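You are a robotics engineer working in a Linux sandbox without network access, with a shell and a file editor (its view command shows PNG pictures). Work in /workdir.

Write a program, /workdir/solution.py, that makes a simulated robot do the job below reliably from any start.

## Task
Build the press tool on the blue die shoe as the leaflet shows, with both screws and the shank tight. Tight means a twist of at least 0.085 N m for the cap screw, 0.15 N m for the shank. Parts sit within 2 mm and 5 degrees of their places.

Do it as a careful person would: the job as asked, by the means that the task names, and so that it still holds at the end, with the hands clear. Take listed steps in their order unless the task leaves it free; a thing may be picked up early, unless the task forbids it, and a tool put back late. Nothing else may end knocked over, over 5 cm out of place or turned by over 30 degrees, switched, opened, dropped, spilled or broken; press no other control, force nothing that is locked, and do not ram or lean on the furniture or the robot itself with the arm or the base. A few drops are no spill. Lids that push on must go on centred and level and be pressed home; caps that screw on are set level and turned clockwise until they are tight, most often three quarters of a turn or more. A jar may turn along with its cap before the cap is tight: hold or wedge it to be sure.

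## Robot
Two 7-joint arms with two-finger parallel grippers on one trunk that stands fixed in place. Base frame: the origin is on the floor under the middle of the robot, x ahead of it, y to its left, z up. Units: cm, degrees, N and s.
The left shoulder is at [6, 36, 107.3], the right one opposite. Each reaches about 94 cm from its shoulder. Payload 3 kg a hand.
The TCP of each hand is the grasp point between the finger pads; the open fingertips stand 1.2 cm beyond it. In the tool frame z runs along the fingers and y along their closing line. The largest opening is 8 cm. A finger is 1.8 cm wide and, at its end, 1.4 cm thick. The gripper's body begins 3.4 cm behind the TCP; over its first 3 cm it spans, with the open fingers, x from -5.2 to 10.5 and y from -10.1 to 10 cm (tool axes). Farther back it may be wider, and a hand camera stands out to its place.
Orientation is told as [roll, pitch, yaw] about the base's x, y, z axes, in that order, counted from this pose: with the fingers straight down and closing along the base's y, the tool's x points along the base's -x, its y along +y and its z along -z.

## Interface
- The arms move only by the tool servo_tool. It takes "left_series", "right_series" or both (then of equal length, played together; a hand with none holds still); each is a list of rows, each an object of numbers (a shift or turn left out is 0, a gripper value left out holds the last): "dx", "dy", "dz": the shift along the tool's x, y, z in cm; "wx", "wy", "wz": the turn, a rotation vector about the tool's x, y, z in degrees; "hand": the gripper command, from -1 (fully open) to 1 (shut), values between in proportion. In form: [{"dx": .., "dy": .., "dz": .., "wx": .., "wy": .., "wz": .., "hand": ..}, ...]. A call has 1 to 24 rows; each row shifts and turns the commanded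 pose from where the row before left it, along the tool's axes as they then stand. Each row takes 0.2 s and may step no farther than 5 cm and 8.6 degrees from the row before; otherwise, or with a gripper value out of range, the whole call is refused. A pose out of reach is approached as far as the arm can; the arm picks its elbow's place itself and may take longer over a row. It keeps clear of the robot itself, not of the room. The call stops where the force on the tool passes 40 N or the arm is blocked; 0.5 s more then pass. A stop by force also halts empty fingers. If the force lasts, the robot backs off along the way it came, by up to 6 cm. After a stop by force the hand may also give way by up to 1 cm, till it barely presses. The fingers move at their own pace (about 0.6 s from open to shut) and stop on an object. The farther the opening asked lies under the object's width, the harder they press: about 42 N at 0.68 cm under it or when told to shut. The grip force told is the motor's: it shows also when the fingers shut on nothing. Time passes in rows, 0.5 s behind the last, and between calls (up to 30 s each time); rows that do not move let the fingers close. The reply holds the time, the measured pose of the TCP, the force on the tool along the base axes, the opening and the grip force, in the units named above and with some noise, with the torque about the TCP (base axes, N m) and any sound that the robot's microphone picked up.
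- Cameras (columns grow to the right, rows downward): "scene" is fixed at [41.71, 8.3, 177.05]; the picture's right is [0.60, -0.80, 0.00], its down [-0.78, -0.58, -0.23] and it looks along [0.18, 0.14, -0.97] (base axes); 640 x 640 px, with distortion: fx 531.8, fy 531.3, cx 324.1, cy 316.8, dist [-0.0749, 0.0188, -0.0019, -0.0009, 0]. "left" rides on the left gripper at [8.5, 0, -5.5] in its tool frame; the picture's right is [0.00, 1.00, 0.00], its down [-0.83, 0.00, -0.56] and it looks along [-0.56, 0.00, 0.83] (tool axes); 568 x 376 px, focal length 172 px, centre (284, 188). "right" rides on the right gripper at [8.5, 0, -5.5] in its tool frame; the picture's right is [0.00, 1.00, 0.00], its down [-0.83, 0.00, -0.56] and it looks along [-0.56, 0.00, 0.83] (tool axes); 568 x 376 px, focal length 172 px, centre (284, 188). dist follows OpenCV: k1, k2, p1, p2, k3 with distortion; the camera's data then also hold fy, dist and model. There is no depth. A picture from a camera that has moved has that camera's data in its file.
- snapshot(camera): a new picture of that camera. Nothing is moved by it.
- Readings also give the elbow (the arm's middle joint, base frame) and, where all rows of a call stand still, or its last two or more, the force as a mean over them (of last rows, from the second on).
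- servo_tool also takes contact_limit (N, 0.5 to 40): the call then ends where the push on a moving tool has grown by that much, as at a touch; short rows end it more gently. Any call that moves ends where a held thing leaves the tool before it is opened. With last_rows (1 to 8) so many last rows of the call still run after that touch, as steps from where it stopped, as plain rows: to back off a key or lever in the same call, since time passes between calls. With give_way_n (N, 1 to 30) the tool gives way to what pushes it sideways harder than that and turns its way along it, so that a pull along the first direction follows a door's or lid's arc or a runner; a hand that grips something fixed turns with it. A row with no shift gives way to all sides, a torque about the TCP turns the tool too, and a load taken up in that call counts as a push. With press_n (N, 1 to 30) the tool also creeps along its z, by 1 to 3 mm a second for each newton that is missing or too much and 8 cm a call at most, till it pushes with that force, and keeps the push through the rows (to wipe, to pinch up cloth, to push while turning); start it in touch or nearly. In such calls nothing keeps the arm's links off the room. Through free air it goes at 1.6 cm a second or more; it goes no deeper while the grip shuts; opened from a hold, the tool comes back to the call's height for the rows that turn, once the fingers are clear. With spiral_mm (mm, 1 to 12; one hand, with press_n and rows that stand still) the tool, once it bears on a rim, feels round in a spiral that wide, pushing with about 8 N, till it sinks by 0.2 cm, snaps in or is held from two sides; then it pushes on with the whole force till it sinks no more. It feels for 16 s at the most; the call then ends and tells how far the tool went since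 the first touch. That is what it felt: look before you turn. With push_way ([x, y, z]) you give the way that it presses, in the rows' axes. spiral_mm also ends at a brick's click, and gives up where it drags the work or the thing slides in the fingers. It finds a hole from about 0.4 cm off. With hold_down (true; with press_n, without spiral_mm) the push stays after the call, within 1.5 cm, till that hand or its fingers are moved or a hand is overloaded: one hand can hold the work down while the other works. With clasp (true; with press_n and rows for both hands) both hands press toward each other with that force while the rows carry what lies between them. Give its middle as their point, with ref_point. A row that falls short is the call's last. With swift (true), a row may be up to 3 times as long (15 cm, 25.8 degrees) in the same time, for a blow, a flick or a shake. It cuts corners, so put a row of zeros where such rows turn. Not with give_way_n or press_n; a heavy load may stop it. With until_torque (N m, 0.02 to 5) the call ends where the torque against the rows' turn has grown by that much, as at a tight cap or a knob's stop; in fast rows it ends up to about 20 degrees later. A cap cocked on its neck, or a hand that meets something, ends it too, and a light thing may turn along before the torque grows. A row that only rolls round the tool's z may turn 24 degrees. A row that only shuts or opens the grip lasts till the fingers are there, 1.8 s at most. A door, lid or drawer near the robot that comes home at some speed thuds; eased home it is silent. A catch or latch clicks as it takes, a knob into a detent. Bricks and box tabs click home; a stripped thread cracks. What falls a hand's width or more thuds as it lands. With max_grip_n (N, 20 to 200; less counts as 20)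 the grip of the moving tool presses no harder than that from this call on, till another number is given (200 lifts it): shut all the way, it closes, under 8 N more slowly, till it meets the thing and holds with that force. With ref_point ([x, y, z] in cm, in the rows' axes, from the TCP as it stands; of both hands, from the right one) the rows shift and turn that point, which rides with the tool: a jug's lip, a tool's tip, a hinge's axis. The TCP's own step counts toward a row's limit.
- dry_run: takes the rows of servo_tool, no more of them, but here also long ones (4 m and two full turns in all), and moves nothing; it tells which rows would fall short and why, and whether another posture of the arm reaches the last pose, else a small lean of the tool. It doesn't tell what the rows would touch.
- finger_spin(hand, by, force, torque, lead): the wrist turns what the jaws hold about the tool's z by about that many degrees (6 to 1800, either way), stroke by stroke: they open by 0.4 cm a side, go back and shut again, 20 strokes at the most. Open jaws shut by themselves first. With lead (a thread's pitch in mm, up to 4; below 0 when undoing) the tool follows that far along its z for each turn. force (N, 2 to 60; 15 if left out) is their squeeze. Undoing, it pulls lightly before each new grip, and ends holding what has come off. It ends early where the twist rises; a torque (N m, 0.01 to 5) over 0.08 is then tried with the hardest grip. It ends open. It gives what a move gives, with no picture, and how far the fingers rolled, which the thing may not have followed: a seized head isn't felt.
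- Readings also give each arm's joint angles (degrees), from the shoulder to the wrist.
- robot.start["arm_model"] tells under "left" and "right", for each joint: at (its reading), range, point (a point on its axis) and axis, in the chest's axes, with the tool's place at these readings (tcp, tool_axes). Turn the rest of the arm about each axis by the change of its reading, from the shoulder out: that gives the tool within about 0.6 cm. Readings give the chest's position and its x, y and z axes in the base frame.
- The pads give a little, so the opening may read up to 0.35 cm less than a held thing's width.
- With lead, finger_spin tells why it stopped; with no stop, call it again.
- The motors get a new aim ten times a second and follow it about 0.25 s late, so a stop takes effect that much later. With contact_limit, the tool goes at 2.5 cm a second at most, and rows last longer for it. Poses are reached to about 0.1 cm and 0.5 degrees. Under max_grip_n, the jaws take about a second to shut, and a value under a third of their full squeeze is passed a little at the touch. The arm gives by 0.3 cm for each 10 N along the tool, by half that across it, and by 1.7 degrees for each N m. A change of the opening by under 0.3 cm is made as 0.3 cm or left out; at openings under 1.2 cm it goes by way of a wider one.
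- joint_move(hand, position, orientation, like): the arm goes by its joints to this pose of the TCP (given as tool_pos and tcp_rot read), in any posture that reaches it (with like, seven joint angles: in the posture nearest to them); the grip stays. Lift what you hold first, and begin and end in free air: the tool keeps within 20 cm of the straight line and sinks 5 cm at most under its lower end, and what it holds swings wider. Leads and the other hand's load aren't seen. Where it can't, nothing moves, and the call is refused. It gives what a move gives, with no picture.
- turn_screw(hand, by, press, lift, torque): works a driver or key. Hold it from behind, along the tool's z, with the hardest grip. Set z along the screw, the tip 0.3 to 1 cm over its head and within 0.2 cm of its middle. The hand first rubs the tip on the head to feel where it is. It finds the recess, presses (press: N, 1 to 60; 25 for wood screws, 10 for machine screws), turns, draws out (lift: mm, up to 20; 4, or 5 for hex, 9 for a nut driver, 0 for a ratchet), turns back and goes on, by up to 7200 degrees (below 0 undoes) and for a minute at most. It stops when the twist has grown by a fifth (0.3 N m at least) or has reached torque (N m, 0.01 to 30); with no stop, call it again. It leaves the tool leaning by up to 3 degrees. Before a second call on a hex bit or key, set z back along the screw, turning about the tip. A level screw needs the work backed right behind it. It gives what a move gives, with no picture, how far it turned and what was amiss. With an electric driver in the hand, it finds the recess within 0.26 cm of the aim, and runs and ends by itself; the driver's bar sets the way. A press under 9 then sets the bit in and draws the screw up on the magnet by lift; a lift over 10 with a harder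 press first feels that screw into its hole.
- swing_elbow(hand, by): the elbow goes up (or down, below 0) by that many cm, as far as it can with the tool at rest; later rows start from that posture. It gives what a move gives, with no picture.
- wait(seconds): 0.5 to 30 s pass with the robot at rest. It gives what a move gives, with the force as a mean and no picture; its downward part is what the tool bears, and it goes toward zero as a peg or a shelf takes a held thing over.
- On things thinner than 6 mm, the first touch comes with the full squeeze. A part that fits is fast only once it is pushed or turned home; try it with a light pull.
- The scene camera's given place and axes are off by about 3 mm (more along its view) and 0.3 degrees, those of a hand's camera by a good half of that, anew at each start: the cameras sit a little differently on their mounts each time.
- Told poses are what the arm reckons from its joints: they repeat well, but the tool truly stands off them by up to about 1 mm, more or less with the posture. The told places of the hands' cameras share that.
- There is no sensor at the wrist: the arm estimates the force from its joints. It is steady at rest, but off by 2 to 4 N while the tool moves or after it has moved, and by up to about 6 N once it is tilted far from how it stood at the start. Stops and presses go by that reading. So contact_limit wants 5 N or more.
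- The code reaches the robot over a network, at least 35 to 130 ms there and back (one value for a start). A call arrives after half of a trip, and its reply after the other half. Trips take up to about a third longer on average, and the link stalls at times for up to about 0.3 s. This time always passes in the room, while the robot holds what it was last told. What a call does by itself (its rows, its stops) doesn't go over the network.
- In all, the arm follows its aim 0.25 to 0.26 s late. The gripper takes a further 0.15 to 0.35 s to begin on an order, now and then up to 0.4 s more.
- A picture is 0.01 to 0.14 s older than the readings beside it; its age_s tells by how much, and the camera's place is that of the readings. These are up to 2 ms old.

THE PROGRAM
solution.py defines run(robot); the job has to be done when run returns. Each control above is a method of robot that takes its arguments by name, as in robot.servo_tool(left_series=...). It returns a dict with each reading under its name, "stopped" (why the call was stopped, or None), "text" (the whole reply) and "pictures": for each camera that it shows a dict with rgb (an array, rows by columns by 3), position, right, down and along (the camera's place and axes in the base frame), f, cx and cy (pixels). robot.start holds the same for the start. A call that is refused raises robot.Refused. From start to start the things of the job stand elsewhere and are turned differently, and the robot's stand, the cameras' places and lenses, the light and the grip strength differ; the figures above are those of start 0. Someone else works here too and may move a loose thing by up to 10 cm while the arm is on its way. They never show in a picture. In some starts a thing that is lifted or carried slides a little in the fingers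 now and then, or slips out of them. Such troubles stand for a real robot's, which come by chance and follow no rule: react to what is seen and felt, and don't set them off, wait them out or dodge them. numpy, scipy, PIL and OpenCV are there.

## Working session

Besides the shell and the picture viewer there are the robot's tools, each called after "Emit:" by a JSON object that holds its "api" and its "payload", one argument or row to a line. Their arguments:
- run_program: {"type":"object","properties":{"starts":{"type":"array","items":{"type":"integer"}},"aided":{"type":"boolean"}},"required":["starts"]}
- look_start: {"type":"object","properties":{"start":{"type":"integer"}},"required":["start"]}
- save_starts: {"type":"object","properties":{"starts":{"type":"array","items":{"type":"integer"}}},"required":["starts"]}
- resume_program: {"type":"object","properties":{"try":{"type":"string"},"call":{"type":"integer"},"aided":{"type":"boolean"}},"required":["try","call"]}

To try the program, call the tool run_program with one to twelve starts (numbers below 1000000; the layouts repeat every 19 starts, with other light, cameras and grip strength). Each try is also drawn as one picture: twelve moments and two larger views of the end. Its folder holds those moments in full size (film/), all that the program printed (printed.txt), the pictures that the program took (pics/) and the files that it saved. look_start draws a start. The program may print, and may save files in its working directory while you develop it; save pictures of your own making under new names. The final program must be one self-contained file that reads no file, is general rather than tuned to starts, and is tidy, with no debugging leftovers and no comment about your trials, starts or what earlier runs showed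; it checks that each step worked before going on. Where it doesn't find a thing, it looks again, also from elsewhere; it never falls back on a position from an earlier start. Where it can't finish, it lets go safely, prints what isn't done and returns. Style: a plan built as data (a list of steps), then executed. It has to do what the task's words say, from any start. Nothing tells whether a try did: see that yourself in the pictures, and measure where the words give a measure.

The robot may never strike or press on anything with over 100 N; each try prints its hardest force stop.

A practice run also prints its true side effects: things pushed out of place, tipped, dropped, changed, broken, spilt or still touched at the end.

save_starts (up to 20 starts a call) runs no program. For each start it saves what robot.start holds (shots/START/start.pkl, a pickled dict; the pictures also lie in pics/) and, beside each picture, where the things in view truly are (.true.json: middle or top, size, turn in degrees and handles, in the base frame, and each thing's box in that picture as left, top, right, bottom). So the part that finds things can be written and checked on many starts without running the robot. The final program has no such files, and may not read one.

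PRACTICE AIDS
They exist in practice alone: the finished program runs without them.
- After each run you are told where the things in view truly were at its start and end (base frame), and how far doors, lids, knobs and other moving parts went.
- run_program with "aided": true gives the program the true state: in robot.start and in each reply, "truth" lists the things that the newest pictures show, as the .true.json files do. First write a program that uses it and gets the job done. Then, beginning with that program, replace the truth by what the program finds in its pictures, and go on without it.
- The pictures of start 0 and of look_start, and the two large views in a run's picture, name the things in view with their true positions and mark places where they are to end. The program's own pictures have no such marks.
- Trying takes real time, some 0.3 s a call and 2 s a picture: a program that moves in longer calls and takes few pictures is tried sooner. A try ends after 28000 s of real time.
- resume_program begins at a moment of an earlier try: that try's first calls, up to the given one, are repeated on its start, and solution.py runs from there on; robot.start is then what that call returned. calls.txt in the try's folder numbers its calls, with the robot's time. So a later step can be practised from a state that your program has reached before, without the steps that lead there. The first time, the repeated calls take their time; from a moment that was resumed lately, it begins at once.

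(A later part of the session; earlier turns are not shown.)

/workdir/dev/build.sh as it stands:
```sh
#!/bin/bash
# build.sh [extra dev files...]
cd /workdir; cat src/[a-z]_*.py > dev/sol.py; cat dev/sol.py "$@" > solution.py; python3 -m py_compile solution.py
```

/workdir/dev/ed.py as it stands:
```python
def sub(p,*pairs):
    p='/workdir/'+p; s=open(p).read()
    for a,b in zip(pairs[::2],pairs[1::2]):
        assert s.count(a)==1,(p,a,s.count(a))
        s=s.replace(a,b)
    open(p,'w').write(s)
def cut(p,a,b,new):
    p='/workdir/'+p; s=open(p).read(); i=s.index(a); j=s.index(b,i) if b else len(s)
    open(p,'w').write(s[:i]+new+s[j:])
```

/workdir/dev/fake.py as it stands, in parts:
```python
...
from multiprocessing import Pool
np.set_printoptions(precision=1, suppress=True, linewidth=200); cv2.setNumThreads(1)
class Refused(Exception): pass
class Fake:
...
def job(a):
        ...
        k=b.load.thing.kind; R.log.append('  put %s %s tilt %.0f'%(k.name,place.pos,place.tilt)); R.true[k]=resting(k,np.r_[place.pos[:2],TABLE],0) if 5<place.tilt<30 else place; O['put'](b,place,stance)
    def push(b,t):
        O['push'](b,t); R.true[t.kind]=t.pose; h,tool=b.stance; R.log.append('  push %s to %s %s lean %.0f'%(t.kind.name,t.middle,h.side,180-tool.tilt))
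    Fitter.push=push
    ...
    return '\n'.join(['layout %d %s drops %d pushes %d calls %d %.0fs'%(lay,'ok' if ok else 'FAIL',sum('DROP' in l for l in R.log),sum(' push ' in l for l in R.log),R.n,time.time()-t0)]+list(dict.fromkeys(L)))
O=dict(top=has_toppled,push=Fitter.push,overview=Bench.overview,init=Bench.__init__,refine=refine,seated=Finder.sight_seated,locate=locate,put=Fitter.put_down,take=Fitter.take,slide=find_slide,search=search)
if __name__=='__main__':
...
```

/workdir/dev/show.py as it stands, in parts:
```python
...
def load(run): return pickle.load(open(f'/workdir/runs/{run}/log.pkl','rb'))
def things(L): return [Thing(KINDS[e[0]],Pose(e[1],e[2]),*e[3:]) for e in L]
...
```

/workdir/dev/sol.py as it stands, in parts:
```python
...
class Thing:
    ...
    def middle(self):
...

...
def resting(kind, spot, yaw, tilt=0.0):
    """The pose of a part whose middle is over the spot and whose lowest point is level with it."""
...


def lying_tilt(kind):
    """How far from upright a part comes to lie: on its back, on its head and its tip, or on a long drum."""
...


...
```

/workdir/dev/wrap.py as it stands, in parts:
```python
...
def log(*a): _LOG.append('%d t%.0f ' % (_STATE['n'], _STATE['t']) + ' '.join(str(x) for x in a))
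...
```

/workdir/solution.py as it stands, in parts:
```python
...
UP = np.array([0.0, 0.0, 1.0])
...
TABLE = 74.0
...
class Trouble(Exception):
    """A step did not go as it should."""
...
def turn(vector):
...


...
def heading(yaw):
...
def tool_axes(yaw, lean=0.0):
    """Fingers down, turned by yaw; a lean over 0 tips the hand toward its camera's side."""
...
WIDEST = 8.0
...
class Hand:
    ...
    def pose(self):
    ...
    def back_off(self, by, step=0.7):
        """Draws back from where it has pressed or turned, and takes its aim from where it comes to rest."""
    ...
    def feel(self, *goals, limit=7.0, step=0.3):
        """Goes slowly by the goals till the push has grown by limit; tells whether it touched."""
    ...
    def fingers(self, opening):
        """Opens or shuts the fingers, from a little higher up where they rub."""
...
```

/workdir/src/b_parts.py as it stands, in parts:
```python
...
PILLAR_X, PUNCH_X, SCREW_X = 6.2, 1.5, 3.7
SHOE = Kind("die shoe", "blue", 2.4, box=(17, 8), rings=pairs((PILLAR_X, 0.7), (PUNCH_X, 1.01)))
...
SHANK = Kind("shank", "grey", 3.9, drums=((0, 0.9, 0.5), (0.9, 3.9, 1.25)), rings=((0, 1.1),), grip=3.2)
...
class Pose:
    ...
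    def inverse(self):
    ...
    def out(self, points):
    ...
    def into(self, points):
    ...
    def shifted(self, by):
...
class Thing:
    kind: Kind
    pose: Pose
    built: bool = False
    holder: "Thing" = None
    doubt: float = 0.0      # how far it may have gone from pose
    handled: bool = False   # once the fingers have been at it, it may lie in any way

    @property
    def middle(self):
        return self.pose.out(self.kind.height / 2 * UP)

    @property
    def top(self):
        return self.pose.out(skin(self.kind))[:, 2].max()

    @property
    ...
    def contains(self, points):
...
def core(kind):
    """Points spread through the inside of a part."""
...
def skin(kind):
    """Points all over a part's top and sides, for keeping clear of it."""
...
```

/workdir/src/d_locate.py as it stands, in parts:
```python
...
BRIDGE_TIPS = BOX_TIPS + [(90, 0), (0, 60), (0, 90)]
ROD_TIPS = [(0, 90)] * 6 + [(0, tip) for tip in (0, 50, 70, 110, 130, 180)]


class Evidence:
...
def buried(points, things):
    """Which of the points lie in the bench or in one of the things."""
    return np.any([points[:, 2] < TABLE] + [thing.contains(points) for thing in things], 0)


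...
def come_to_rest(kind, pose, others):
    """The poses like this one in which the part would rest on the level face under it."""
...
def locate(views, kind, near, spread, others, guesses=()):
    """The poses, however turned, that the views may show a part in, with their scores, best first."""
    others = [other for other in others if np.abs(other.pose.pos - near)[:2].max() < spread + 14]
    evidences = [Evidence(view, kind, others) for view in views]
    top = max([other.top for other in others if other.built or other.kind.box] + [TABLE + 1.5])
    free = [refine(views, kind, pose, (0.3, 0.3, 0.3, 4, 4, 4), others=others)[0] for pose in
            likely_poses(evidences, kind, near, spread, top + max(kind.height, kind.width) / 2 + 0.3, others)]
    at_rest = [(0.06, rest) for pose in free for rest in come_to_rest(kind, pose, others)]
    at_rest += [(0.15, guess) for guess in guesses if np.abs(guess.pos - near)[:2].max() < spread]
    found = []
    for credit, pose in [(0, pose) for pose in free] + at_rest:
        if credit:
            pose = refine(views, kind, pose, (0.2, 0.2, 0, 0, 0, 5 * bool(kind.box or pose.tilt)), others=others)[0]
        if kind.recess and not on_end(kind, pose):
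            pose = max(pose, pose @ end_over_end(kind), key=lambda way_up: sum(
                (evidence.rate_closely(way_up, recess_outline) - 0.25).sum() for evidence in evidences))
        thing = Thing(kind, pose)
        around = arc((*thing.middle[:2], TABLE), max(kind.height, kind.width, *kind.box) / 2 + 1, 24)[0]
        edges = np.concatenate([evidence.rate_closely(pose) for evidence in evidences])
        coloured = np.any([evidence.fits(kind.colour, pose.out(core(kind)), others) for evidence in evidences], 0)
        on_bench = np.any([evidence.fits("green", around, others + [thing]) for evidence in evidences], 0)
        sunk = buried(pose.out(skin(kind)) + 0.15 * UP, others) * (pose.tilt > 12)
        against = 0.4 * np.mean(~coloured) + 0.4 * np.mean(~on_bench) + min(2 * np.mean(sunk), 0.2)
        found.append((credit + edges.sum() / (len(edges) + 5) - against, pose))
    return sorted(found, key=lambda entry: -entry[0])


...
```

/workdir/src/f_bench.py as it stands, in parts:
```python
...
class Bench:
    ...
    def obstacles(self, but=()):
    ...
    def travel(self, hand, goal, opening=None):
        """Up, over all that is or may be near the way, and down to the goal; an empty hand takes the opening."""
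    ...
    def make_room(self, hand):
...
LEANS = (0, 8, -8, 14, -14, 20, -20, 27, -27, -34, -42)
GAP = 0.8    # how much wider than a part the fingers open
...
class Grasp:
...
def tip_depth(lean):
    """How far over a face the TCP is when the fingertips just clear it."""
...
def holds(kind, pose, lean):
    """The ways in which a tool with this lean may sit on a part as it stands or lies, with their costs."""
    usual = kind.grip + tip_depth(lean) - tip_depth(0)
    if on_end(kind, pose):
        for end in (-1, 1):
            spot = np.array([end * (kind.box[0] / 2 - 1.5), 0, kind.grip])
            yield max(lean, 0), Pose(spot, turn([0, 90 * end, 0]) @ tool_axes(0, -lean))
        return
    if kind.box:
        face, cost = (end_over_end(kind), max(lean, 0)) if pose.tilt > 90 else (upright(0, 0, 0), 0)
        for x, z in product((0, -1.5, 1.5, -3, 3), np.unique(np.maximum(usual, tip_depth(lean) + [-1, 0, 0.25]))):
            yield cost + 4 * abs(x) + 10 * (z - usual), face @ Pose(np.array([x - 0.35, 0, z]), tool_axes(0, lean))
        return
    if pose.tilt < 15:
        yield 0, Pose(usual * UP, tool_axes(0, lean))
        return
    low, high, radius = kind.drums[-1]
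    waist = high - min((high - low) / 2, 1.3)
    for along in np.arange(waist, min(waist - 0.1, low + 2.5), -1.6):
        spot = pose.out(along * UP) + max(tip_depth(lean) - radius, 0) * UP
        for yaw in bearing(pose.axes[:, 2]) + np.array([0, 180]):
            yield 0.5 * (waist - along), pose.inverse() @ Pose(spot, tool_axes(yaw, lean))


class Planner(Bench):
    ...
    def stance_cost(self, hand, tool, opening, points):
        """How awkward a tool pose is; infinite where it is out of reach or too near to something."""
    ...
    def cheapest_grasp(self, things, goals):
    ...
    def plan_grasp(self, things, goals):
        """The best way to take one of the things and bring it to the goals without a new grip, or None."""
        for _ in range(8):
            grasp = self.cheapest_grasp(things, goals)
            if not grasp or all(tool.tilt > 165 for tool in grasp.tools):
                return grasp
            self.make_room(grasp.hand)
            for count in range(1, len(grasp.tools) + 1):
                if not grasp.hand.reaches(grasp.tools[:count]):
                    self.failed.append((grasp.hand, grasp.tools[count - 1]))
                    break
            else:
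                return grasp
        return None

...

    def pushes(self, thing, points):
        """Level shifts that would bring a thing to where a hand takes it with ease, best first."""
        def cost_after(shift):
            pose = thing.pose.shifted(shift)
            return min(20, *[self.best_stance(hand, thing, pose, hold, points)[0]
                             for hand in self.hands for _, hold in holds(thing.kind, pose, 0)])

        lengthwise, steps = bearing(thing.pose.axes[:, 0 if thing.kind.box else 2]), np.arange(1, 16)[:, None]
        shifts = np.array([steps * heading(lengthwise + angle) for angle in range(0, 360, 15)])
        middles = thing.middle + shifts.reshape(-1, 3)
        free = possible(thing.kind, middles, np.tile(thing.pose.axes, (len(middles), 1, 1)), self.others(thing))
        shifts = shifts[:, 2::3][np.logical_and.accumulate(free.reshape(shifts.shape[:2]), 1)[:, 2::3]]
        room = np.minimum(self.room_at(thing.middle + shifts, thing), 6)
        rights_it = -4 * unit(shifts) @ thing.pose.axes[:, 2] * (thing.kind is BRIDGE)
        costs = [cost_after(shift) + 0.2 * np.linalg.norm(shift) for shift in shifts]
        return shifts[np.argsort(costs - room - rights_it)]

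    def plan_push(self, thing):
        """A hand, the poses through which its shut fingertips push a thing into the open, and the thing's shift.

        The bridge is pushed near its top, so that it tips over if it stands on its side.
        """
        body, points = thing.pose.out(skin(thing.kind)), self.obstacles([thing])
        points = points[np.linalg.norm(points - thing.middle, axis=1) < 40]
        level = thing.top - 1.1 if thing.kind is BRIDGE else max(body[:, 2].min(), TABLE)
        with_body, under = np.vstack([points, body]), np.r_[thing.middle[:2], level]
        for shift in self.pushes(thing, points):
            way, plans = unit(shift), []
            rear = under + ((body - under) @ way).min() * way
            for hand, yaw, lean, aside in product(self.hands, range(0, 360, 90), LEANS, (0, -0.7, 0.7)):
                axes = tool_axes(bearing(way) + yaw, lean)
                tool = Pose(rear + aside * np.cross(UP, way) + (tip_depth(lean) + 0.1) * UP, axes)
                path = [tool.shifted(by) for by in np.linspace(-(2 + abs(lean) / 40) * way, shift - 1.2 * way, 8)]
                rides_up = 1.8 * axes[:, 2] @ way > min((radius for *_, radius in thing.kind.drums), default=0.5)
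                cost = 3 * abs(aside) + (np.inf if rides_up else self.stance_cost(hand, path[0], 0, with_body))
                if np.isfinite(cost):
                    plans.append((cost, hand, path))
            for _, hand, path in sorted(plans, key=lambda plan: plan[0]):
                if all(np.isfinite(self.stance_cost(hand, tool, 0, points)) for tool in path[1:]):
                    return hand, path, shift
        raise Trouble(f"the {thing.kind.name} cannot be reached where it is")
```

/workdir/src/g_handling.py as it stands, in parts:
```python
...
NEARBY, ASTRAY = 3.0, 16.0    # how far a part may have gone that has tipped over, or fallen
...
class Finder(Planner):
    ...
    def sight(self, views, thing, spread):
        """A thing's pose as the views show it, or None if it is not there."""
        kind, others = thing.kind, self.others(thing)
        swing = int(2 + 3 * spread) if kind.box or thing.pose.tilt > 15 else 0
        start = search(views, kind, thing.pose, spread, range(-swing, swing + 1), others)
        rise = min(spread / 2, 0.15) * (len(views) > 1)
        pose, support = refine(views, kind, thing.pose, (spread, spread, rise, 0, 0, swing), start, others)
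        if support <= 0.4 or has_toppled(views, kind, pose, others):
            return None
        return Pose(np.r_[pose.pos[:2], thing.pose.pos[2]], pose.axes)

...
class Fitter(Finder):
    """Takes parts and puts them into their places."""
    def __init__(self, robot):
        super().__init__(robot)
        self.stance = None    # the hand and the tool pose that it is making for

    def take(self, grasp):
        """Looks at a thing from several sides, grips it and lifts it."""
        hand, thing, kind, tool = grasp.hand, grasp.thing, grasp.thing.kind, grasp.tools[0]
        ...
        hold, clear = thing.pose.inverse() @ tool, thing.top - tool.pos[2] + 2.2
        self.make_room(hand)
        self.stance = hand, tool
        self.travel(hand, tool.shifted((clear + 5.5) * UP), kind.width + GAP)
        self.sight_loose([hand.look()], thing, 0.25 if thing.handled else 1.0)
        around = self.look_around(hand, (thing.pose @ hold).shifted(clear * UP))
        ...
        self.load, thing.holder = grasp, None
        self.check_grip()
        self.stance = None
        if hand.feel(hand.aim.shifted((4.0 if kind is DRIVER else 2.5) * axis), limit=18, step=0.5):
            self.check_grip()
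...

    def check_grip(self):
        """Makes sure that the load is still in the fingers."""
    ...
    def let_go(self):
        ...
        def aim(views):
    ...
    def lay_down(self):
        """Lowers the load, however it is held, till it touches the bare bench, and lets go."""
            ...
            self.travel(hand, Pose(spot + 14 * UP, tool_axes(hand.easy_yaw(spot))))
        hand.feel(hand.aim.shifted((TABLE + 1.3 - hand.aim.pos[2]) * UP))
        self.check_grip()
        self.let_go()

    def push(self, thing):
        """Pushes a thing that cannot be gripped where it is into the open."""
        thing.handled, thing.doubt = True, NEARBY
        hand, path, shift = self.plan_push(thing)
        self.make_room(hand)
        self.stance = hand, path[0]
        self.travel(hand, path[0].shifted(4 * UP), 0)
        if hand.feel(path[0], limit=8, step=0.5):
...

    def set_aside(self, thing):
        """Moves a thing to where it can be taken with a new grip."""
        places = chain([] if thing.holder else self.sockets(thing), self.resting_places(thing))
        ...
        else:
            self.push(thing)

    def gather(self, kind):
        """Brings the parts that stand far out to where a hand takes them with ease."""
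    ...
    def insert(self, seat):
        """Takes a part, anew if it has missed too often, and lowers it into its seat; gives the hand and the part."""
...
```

View /tmp/a.png

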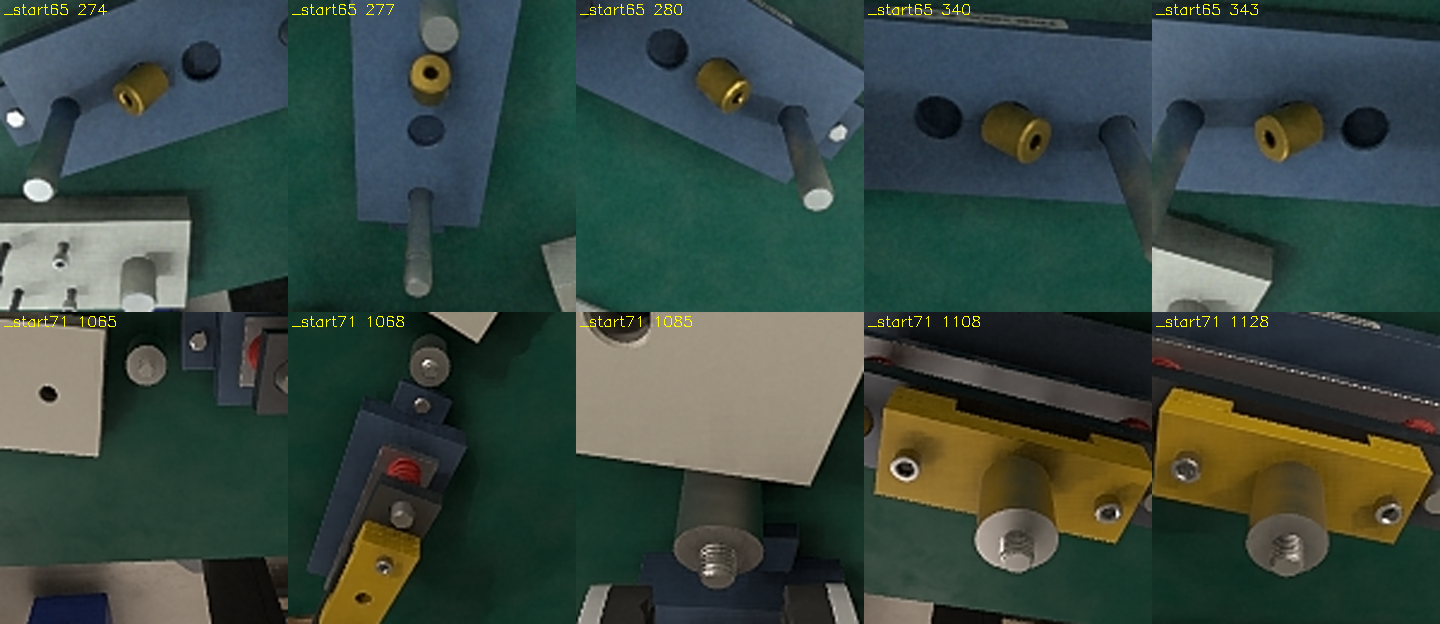

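```bash
cd /workdir && python3 - <<'E'
import sys; sys.path.insert(0,'dev')
from ed import sub
sub('src/d_locate.py', '''    """Which of the points lie in the bench or in one of the things."""
    return np.any([points[:, 2] < TABLE] + [thing.contains(points) for thing in things], 0)
''', '''    """Which of the points lie in the bench or in one of the things; the shoe's wide holes count as hollow."""
    def solid(thing):
        inside = thing.contains(points)
        if thing.kind is SHOE:
            x, y, z = thing.pose.into(points).T
            inside &= (np.hypot(np.abs(x) - PUNCH_X, y) > 1.15) | (z < 1.4)
        return inside

    return np.any([points[:, 2] < TABLE, *map(solid, things)], 0)
''', '''        sunk = buried(pose.out(skin(kind)) + 0.15 * UP, others) * (pose.tilt > 12)
''', '''        may_be_in_a_hole = pose.tilt <= 12 and (kind is not SHANK or credit == EXPECTED)
        sunk = buried(pose.out(skin(kind)) + 0.15 * UP, [] if may_be_in_a_hole else others)
''', '''    at_rest = [(0.06, rest) for pose in free for rest in come_to_rest(kind, pose, others)]
    at_rest += [(0.15, guess) for''', '''    at_rest = [(RESTING, rest) for pose in free for rest in come_to_rest(kind, pose, others)]
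    at_rest += [(EXPECTED, guess) for''',
'''ROD_TIPS = [(0, 90)] * 6 + [(0, tip) for tip in (0, 50, 70, 110, 130, 180)]
''', '''ROD_TIPS = [(0, 90)] * 6 + [(0, tip) for tip in (0, 50, 70, 110, 130, 180)]
RESTING, EXPECTED = 0.06, 0.15    # what a pose gains in score by resting on a face, or by being a known place
''')
sub('src/b_parts.py', '''    handled: bool = False   # once the fingers have been at it, it may lie in any way
''', '''    handled: bool = False   # once the fingers have been at it, it may lie in any way
    balks: int = 0          # how many tries in a row to take it have failed
''')
sub('src/f_bench.py', '''    for along in np.arange(waist, min(waist - 0.1, low + 2.5), -1.6):
''', '''    for along in [*np.arange(waist, min(waist - 0.1, low + 2.5), -1.6)] + [high - 0.3] * (pose.tilt < 70):
''', '''            yield 0.5 * (waist - along), pose''', '''            yield 0.5 * abs(waist - along), pose''',
'''        for _ in range(8):
            grasp = self.cheapest_grasp(things, goals)
''', '''        for _ in range(8):
            grasp = self.cheapest_grasp([thing for thing in things if thing.holder or thing.balks < 3], goals)
''', '''    def pushes(self, thing, points):
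''', '''    def plan_snatch(self, thing):
        """A hand, a tool pose and an opening that take a round part whichever way it will come, or None."""
        body, points = thing.pose.out(skin(thing.kind)), self.obstacles([thing])
        spot, plans = thing.pose.out(core(thing.kind)).mean(0), [(np.inf, None)]
        points = points[np.linalg.norm(points - spot, axis=1) < 32]
        for yaw, lean, aside, depth in product(range(0, 360, 15), LEANS, (0, -0.5, 0.5), (1.0, 0.7, 0.4)):
            tool = Pose(spot + aside * heading(yaw) + (tip_depth(lean) - depth) * UP, tool_axes(yaw, lean))
            x, y, _ = np.abs(tool.into(body)).T
            opening = 2 * y[x < 1.4].max() + GAP
            if opening < WIDEST and not thing.kind.box:
                plans += [(self.stance_cost(hand, tool, opening, points) + 1.5 * opening + 6 * (abs(aside) - depth),
                           (hand, tool, opening)) for hand in self.hands]
        return min(plans, key=lambda plan: plan[0])[1]

    def pushes(self, thing, points):
''', '''        """A hand, the poses through which its shut fingertips push a thing into the open, and the thing's shift.
''', '''        """A hand, the poses through which its shut fingertips push a thing into the open and its shift, or None.
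''', '''        raise Trouble(f"the {thing.kind.name} cannot be reached where it is")
''', '''        return None
''')
sub('src/g_handling.py', '''        self.stance = None    # the hand and the tool pose that it is making for
''', '''        self.stance = None    # the hand and the tool pose that it is making for
        self.remedies = [(self.plan_push, self.push), (self.plan_snatch, self.snatch)]
''', '''        self.stance = hand, tool
        self.travel(hand, tool.shifted((clear + 5.5) * UP), kind.width + GAP)
''', '''        self.stance, thing.balks = (hand, tool), thing.balks + 1
        self.travel(hand, tool.shifted((clear + 5.5) * UP), kind.width + GAP)
''', '''        self.check_grip()
        self.stance = None
        if hand.feel(''', '''        self.check_grip()
        self.stance, thing.balks = None, 0
        if hand.feel(''', '''    def push(self, thing):
        """Pushes a thing that cannot be gripped where it is into the open."""
        thing.handled, thing.doubt = True, NEARBY
        hand, path, shift = self.plan_push(thing)
        self.make_room(hand)
        self.stance = hand, path[0]
''', '''    def snatch(self, thing, hand, tool, opening):
        self.stance = hand, tool
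        self.travel(hand, tool.shifted(4 * UP), opening)
        if hand.feel(tool, limit=8, step=0.5):
            hand.back_off(0.25 * UP)
        hand.fingers(0)
        self.load = Grasp(hand, thing, thing.pose.inverse() @ hand.pose, [tool], 0)
        if hand.opening < 0.3 or hand.feel(hand.aim.shifted(2.5 * UP), limit=18, step=0.5):
            self.let_go()
        else:
            self.lay_down()

    def push(self, thing, hand, path, shift):
        self.stance = hand, path[0]
''', '''    def set_aside(self, thing):
''', '''    def dislodge(self, thing):
        """Gets a thing that no proper grip takes into the open, by snatching and by pushing in turn."""
        thing.handled, thing.doubt, thing.balks = True, NEARBY, 0
        self.remedies.reverse()
        for plan_remedy, remedy in self.remedies:
            if plan := plan_remedy(thing):
                self.make_room(plan[0])
                return remedy(thing, *plan)
        raise Trouble(f"the {thing.kind.name} cannot be reached where it is")

    def set_aside(self, thing):
''', '''        else:
            self.push(thing)
''', '''        else:
            self.dislodge(thing)
''')
E
dev/build.sh; awk 'length>120' solution.py; cat dev/t_locs.py; cat dev/exp_drop.py
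```

```text
# regression of locate over logged close looks: t_locs.py glob [part/parts]
import sys, glob, os; sys.path.insert(0,'/workdir/dev')
from show import *
np.set_printoptions(precision=2, suppress=True)
runs=sorted(r for g in sys.argv[1].split(',') for r in glob.glob('/workdir/runs/'+g))
if len(sys.argv)>2: a,b=map(int,sys.argv[2].split('/')); runs=runs[a::b]
for r in runs:
    r=os.path.basename(r)
    try: d=load(r)
    except Exception: continue
    for L in d.get('locs',[]):
        V=[view(d,n) for n in L['n']]; k=KINDS[L['kind']]
        old=[f for f in d['fits'] if f['who']=='locate' and f['n']==[L['n'][-1]]][0]
        if old['s']<0.5: continue
        s,p=locate(V,k,L['near'],L['spread'],things(L['others']),[Pose(*g) for g in L['guesses']])[0]
        o=Pose(*old['pose']); m=lambda p:Thing(k,p).middle
        T=[t for v in V for t in v.truth if t['name'].endswith(k.name)]
        e=lambda p:min([np.linalg.norm(m(p)-t['centre']) for t in T],default=-1)
        ch=np.linalg.norm(m(p)-m(o))>0.25 or abs(s-old['s'])>0.03
        print('*' if ch else ' ',r,L['n'][-1],k.name,L['spread'],'old %.2f t%.0f e%.2f'%(old['s'],o.tilt,e(o)),'new %.2f t%.0f e%.2f'%(s,p.tilt,e(p)),m(p),flush=True)

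def _body(robot):
    b = Builder(robot); rng = np.random.default_rng(int(abs(robot.start['left_tool_pos'][0] * 1000)))
    step(b, 'find'); b.find_all(); step(b, 'cal'); b.calibrate()
    seats = STACK + SCREWS + [TOP]; used = {}
    for seat in seats:
        try:
            step(b, str(seat)); place = b.shoe.pose @ seat.on(SHOE); kind = seat.kind
            grasps = [g for t in b.loose(kind) if (g := b.plan_grasp(t))]
            if not grasps: continue
            g = min(grasps, key=lambda g: g.cost); hand = g.hand; home = g.thing.pose
            b.take(g)
            top = 76.4 if kind is PILLAR else 83.5
            z = top + max(kind.grip, 1.2) + 2.5
            a = hand.aim; up = Pose(np.r_[a.pos[:2], max(z, a.pos[2] + 1)], a.axes); over = Pose(np.r_[place.pos[:2], up.pos[2]], a.axes)
            poses = [hand.within_reach(p) for p in hand.way(a, up, 2.5) + hand.way(up, over, 2.5)]
            k = int(rng.integers(0, max(min(len(poses) - 3, 8), 1)))
            rows = []
            for j, p in enumerate(poses[:k + 4]):
                c = hand.aim.inverse() @ p; hand.aim = p
                rows.append(dict(zip(("dx", "dy", "dz"), c.pos.tolist()), **({'hand': 1 - 2 * (kind.width + 0.6) / 8} if j >= k else {})))
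            hand.reply = robot.servo_tool(**{hand.side + '_series': rows}); hand.aim = hand.pose
            b.load = None; b.things.remove(g.thing); spot = hand.pose.pos
            hand.move(hand.within_reach(hand.aim.shifted(3 * UP)))
            ns = []
            for yaw in (-120, 0, 120):
                ax = tool_axes(hand.easy_yaw(spot) + yaw)
                b.travel(hand, hand.within_reach(Pose(np.r_[spot[:2], 90], ax), 1.5), opening=8); v = hand.look(); ns.append(v.n)
            step(b, 'DROP'); _STEPS[-1].update(kind=kind.name, spot=spot, views=ns, home=(home.pos, home.axes))
        except Trouble as t:
            log('TROUBLE', t)
            if b.load:
                b.load.hand.fingers(8); b.things.remove(b.load.thing); b.load = None
    step(b, 'end'); b.overview()
run = _wrapped(_body)
```

```bash
cd /workdir && python3 - <<'E'
import sys; sys.path.insert(0,'dev')
from ed import sub
sub('src/g_handling.py', '''        hand.feel(hand.aim.shifted((TABLE + 1.3 - hand.aim.pos[2]) * UP))
        self.check_grip()
''', '''        hand.feel(hand.aim.shifted((TABLE + 1.3 - hand.aim.pos[2]) * UP))
        thing.pose, thing.doubt = hand.pose @ self.load.hold.inverse(), NEARBY
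''')
sub('dev/t_locs.py',"import sys, glob, os;","import sys, glob, os; os.environ['OMP_NUM_THREADS']=os.environ['OPENBLAS_NUM_THREADS']='1';","    for L in d.get('locs',[]):","    cv2.setNumThreads(1)\n    for L in d.get('locs',[])[:24]:")
sub('dev/fake.py',"""    def push(b,t):
        O['push'](b,t); R""","""    def snatch(b,t,h,tool,w):
        O['snatch'](b,t,h,tool,w); R.log.append('  snatch %s %s lean %.0f w %.1f'%(t.kind.name,h.side,180-tool.tilt,w)); R.true[t.kind]=resting(t.kind,np.r_[t.middle[:2],TABLE],R.rng.uniform(0,360),lying_tilt(t.kind))
    Fitter.snatch=snatch
    def push(b,t,*a):
        O['push'](b,t,*a); R""","O=dict(top=","O=dict(snatch=Fitter.snatch,top=")
E
dev/build.sh; for i in 0 1; do python3 dev/t_locs.py '029*,031*,033*,039*' $i/2 > /tmp/locs$i.txt 2>&1 & done; wait; cat /tmp/locs?.txt | wc -l; grep -h '^\*' /tmp/locs?.txt | sed 's/_start/\//; s/\[.*//' | head -70
```

```text
332
* 029/38 437 punch 16.0 old 0.62 t129 e15.30 new 0.64 t120 e15.27 
* 029/38 457 punch 3.0 old 0.56 t86 e5.35 new 0.58 t124 e3.92 
* 029/38 650 punch 3.0 old 0.62 t86 e5.25 new 0.59 t106 e4.78 
* 029/40 107 guide pillar 16.0 old 0.74 t90 e0.18 new 0.73 t90 e0.23 
* 029/53 131 guide pillar 3.0 old 0.83 t117 e0.14 new 0.86 t118 e0.11 
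* 029/53 674 punch 16.0 old 0.50 t0 e0.07 new 0.51 t118 e14.60 
* 029/53 683 punch 3.0 old 0.62 t86 e4.49 new 0.54 t86 e4.46 
* 029/55 455 punch 16.0 old 0.53 t130 e19.06 new 0.43 t119 e13.66 
* 029/55 488 punch 3.0 old 0.55 t86 e5.08 new 0.63 t100 e4.83 
* 029/55 519 punch 3.0 old 0.60 t86 e4.66 new 0.59 t86 e4.87 
* 029/55 560 punch 3.0 old 0.65 t86 e2.85 new 0.62 t86 e4.60 
* 029/55 621 punch 3.0 old 0.63 t106 e4.37 new 0.62 t0 e0.10 
* 031/44 461 die bush 16.0 old 0.51 t90 e23.73 new 0.47 t90 e23.04 
* 031/44 506 die bush 34 old 0.84 t90 e0.32 new 0.80 t90 e0.23 
* 039/65 158 die bush 16.0 old 0.58 t90 e0.53 new 0.70 t53 e0.15 
* 039/65 280 die bush 3.0 old 0.61 t90 e0.43 new 0.55 t90 e0.51 
* 039/65 289 die bush 3.0 old 0.64 t90 e0.49 new 0.63 t90 e0.48 
* 039/65 299 die bush 3.0 old 0.63 t90 e0.43 new 0.68 t38 e0.20 
* 039/65 318 die bush 3.0 old 0.58 t90 e0.51 new 0.62 t90 e0.44 
* 039/65 327 die bush 3.0 old 0.62 t90 e0.50 new 0.72 t90 e0.43 
* 039/65 366 die bush 3.0 old 0.59 t0 e0.55 new 0.68 t139 e0.13 
* 039/65 376 die bush 16.0 old 0.61 t90 e0.52 new 0.67 t62 e0.27 
* 039/65 394 die bush 3.0 old 0.58 t145 e0.24 new 0.56 t90 e0.41 
* 039/65 404 die bush 34 old 0.61 t0 e0.59 new 0.67 t90 e0.42 
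* 039/65 413 die bush 3.0 old 0.59 t0 e0.56 new 0.73 t135 e0.10 
* 039/65 422 die bush 3.0 old 0.59 t90 e0.43 new 0.69 t54 e0.21 
* 039/65 447 die bush 3.0 old 0.62 t0 e0.60 new 0.72 t43 e0.12 
* 039/65 457 die bush 16.0 old 0.58 t0 e0.55 new 0.76 t48 e0.09 
* 039/65 466 die bush 3.0 old 0.57 t90 e0.44 new 0.56 t141 e0.57 
* 029/39 726 cap screw 3.0 old 0.66 t85 e0.06 new 0.54 t85 e0.31 
* 029/39 1179 shank 16.0 old 0.91 t0 e0.09 new 0.81 t15 e0.40 
* 029/39 1188 shank 3.0 old 0.90 t0 e0.08 new 0.84 t12 e0.40 
* 029/44 925 shank 16.0 old 0.82 t0 e0.06 new 0.78 t180 e0.18 
* 029/44 984 shank 16.0 old 0.77 t8 e0.63 new 0.74 t180 e0.05 
* 029/44 1059 shank 16.0 old 0.75 t0 e-1.00 new 0.67 t180 e-1.00 
* 029/44 1101 shank 34 old 0.93 t0 e-1.00 new 0.73 t180 e-1.00 
* 029/44 1110 shank 3.0 old 0.65 t180 e-1.00 new 0.59 t180 e-1.00 
* 029/54 942 hex driver 3.0 old 0.54 t90 e1.72 new 0.40 t90 e2.93 
* 029/56 442 punch 16.0 old 0.59 t97 e17.97 new 0.58 t111 e14.03 
* 031/49 484 punch 3.0 old 0.51 t99 e7.82 new 0.46 t86 e7.91 
* 031/49 512 punch 3.0 old 0.50 t86 e7.89 new 0.54 t86 e4.36 
* 031/49 522 punch 3.0 old 0.58 t86 e7.85 new 0.53 t86 e7.91 
* 031/57 564 clamp bridge 3.0 old 0.95 t0 e0.02 new 0.91 t180 e0.02 
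* 031/57 614 clamp bridge 16.0 old 0.51 t72 e3.23 new 0.72 t65 e0.26 
* 031/59 500 punch 3.0 old 0.56 t111 e6.07 new 0.56 t122 e5.89 
* 031/59 531 punch 3.0 old 0.52 t112 e4.00 new 0.47 t37 e4.56 
* 031/59 579 punch 3.0 old 0.51 t86 e6.13 new 0.52 t86 e4.37 
* 031/59 588 punch 3.0 old 0.55 t86 e7.52 new 0.59 t116 e7.81 
* 031/59 634 punch 3.0 old 0.55 t115 e5.71 new 0.63 t117 e4.66 
* 031/59 682 punch 3.0 old 0.56 t112 e4.47 new 0.59 t86 e7.32 
* 031/59 712 punch 3.0 old 0.51 t86 e5.11 new 0.61 t118 e4.50 
* 039/71 1062 shank 16.0 old 0.80 t5 e0.70 new 0.79 t180 e0.10 
* 039/71 1071 shank 3.0 old 0.86 t3 e0.59 new 0.76 t14 e0.51 
```

```bash
cd /workdir && ls && ls src bak && wc -l solution.py && diff -r src bak/src_039 | head -300
```

```text
__pycache__
bak
dev
pics
runs
shots
solution.py
src
start0
bak:
solution_032.py
solution_034.py
solution_038.py
solution_039.py
src_020
src_021
src_022
src_023
src_026
src_027
src_029
src_031
src_032
src_034
src_038
src_039

src:
a_head.py
b_parts.py
c_vision.py
d_locate.py
e_arm.py
f_bench.py
g_handling.py
h_screws.py
i_plan.py
2153 solution.py
diff -r src/b_parts.py bak/src_039/b_parts.py
121d120
<     balks: int = 0          # how many tries in a row to take it have failed
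diff -r src/d_locate.py bak/src_039/d_locate.py
9d8
< RESTING, EXPECTED = 0.06, 0.15    # what a pose gains in score by resting on a face, or by being a known place
79,87c78,79
<     """Which of the points lie in the bench or in one of the things; the shoe's wide holes count as hollow."""
<     def solid(thing):
<         inside = thing.contains(points)
<         if thing.kind is SHOE:
<             x, y, z = thing.pose.into(points).T
<             inside &= (np.hypot(np.abs(x) - PUNCH_X, y) > 1.15) | (z < 1.4)
<         return inside
< 
<     return np.any([points[:, 2] < TABLE, *map(solid, things)], 0)
---
>     """Which of the points lie in the bench or in one of the things."""
>     return np.any([points[:, 2] < TABLE] + [thing.contains(points) for thing in things], 0)
163,164c155,156
<     at_rest = [(RESTING, rest) for pose in free for rest in come_to_rest(kind, pose, others)]
<     at_rest += [(EXPECTED, guess) for guess in guesses if np.abs(guess.pos - near)[:2].max() < spread]
---
>     at_rest = [(0.06, rest) for pose in free for rest in come_to_rest(kind, pose, others)]
>     at_rest += [(0.15, guess) for guess in guesses if np.abs(guess.pos - near)[:2].max() < spread]
177,178c169
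<         may_be_in_a_hole = pose.tilt <= 12 and (kind is not SHANK or credit == EXPECTED)
<         sunk = buried(pose.out(skin(kind)) + 0.15 * UP, [] if may_be_in_a_hole else others)
---
>         sunk = buried(pose.out(skin(kind)) + 0.15 * UP, others) * (pose.tilt > 12)
diff -r src/f_bench.py bak/src_039/f_bench.py
265c265
<     for along in [*np.arange(waist, min(waist - 0.1, low + 2.5), -1.6)] + [high - 0.3] * (pose.tilt < 70):
---
>     for along in np.arange(waist, min(waist - 0.1, low + 2.5), -1.6):
268c268
<             yield 0.5 * abs(waist - along), pose.inverse() @ Pose(spot, tool_axes(yaw, lean))
---
>             yield 0.5 * (waist - along), pose.inverse() @ Pose(spot, tool_axes(yaw, lean))
324c324
<             grasp = self.cheapest_grasp([thing for thing in things if thing.holder or thing.balks < 3], goals)
---
>             grasp = self.cheapest_grasp(things, goals)
356,369d355
<     def plan_snatch(self, thing):
<         """A hand, a tool pose and an opening that take a round part whichever way it will come, or None."""
<         body, points = thing.pose.out(skin(thing.kind)), self.obstacles([thing])
<         spot, plans = thing.pose.out(core(thing.kind)).mean(0), [(np.inf, None)]
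<         points = points[np.linalg.norm(points - spot, axis=1) < 32]
<         for yaw, lean, aside, depth in product(range(0, 360, 15), LEANS, (0, -0.5, 0.5), (1.0, 0.7, 0.4)):
<             tool = Pose(spot + aside * heading(yaw) + (tip_depth(lean) - depth) * UP, tool_axes(yaw, lean))
<             x, y, _ = np.abs(tool.into(body)).T
<             opening = 2 * y[x < 1.4].max() + GAP
<             if opening < WIDEST and not thing.kind.box:
<                 plans += [(self.stance_cost(hand, tool, opening, points) + 1.5 * opening + 6 * (abs(aside) - depth),
<                            (hand, tool, opening)) for hand in self.hands]
<         return min(plans, key=lambda plan: plan[0])[1]
< 
388c374
<         """A hand, the poses through which its shut fingertips push a thing into the open and its shift, or None.
---
>         """A hand, the poses through which its shut fingertips push a thing into the open, and the thing's shift.
410c396
<         return None
---
>         raise Trouble(f"the {thing.kind.name} cannot be reached where it is")
diff -r src/g_handling.py bak/src_039/g_handling.py
211d210
<         self.remedies = [(self.plan_push, self.push), (self.plan_snatch, self.snatch)]
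219c218
<         self.stance, thing.balks = (hand, tool), thing.balks + 1
---
>         self.stance = hand, tool
236c235
<         self.stance, thing.balks = None, 0
---
>         self.stance = None
361c360
<         thing.pose, thing.doubt = hand.pose @ self.load.hold.inverse(), NEARBY
---
>         self.check_grip()
364,376c363,367
<     def snatch(self, thing, hand, tool, opening):
<         self.stance = hand, tool
<         self.travel(hand, tool.shifted(4 * UP), opening)
<         if hand.feel(tool, limit=8, step=0.5):
<             hand.back_off(0.25 * UP)
<         hand.fingers(0)
<         self.load = Grasp(hand, thing, thing.pose.inverse() @ hand.pose, [tool], 0)
<         if hand.opening < 0.3 or hand.feel(hand.aim.shifted(2.5 * UP), limit=18, step=0.5):
<             self.let_go()
<         else:
<             self.lay_down()
< 
<     def push(self, thing, hand, path, shift):
---
>     def push(self, thing):
>         """Pushes a thing that cannot be gripped where it is into the open."""
>         thing.handled, thing.doubt = True, NEARBY
>         hand, path, shift = self.plan_push(thing)
>         self.make_room(hand)
385,394d375
<     def dislodge(self, thing):
<         """Gets a thing that no proper grip takes into the open, by snatching and by pushing in turn."""
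<         thing.handled, thing.doubt, thing.balks = True, NEARBY, 0
<         self.remedies.reverse()
<         for plan_remedy, remedy in self.remedies:
<             if plan := plan_remedy(thing):
<                 self.make_room(plan[0])
<                 return remedy(thing, *plan)
<         raise Trouble(f"the {thing.kind.name} cannot be reached where it is")
< 
406c387
<             self.dislodge(thing)
---
>             self.push(thing)
```

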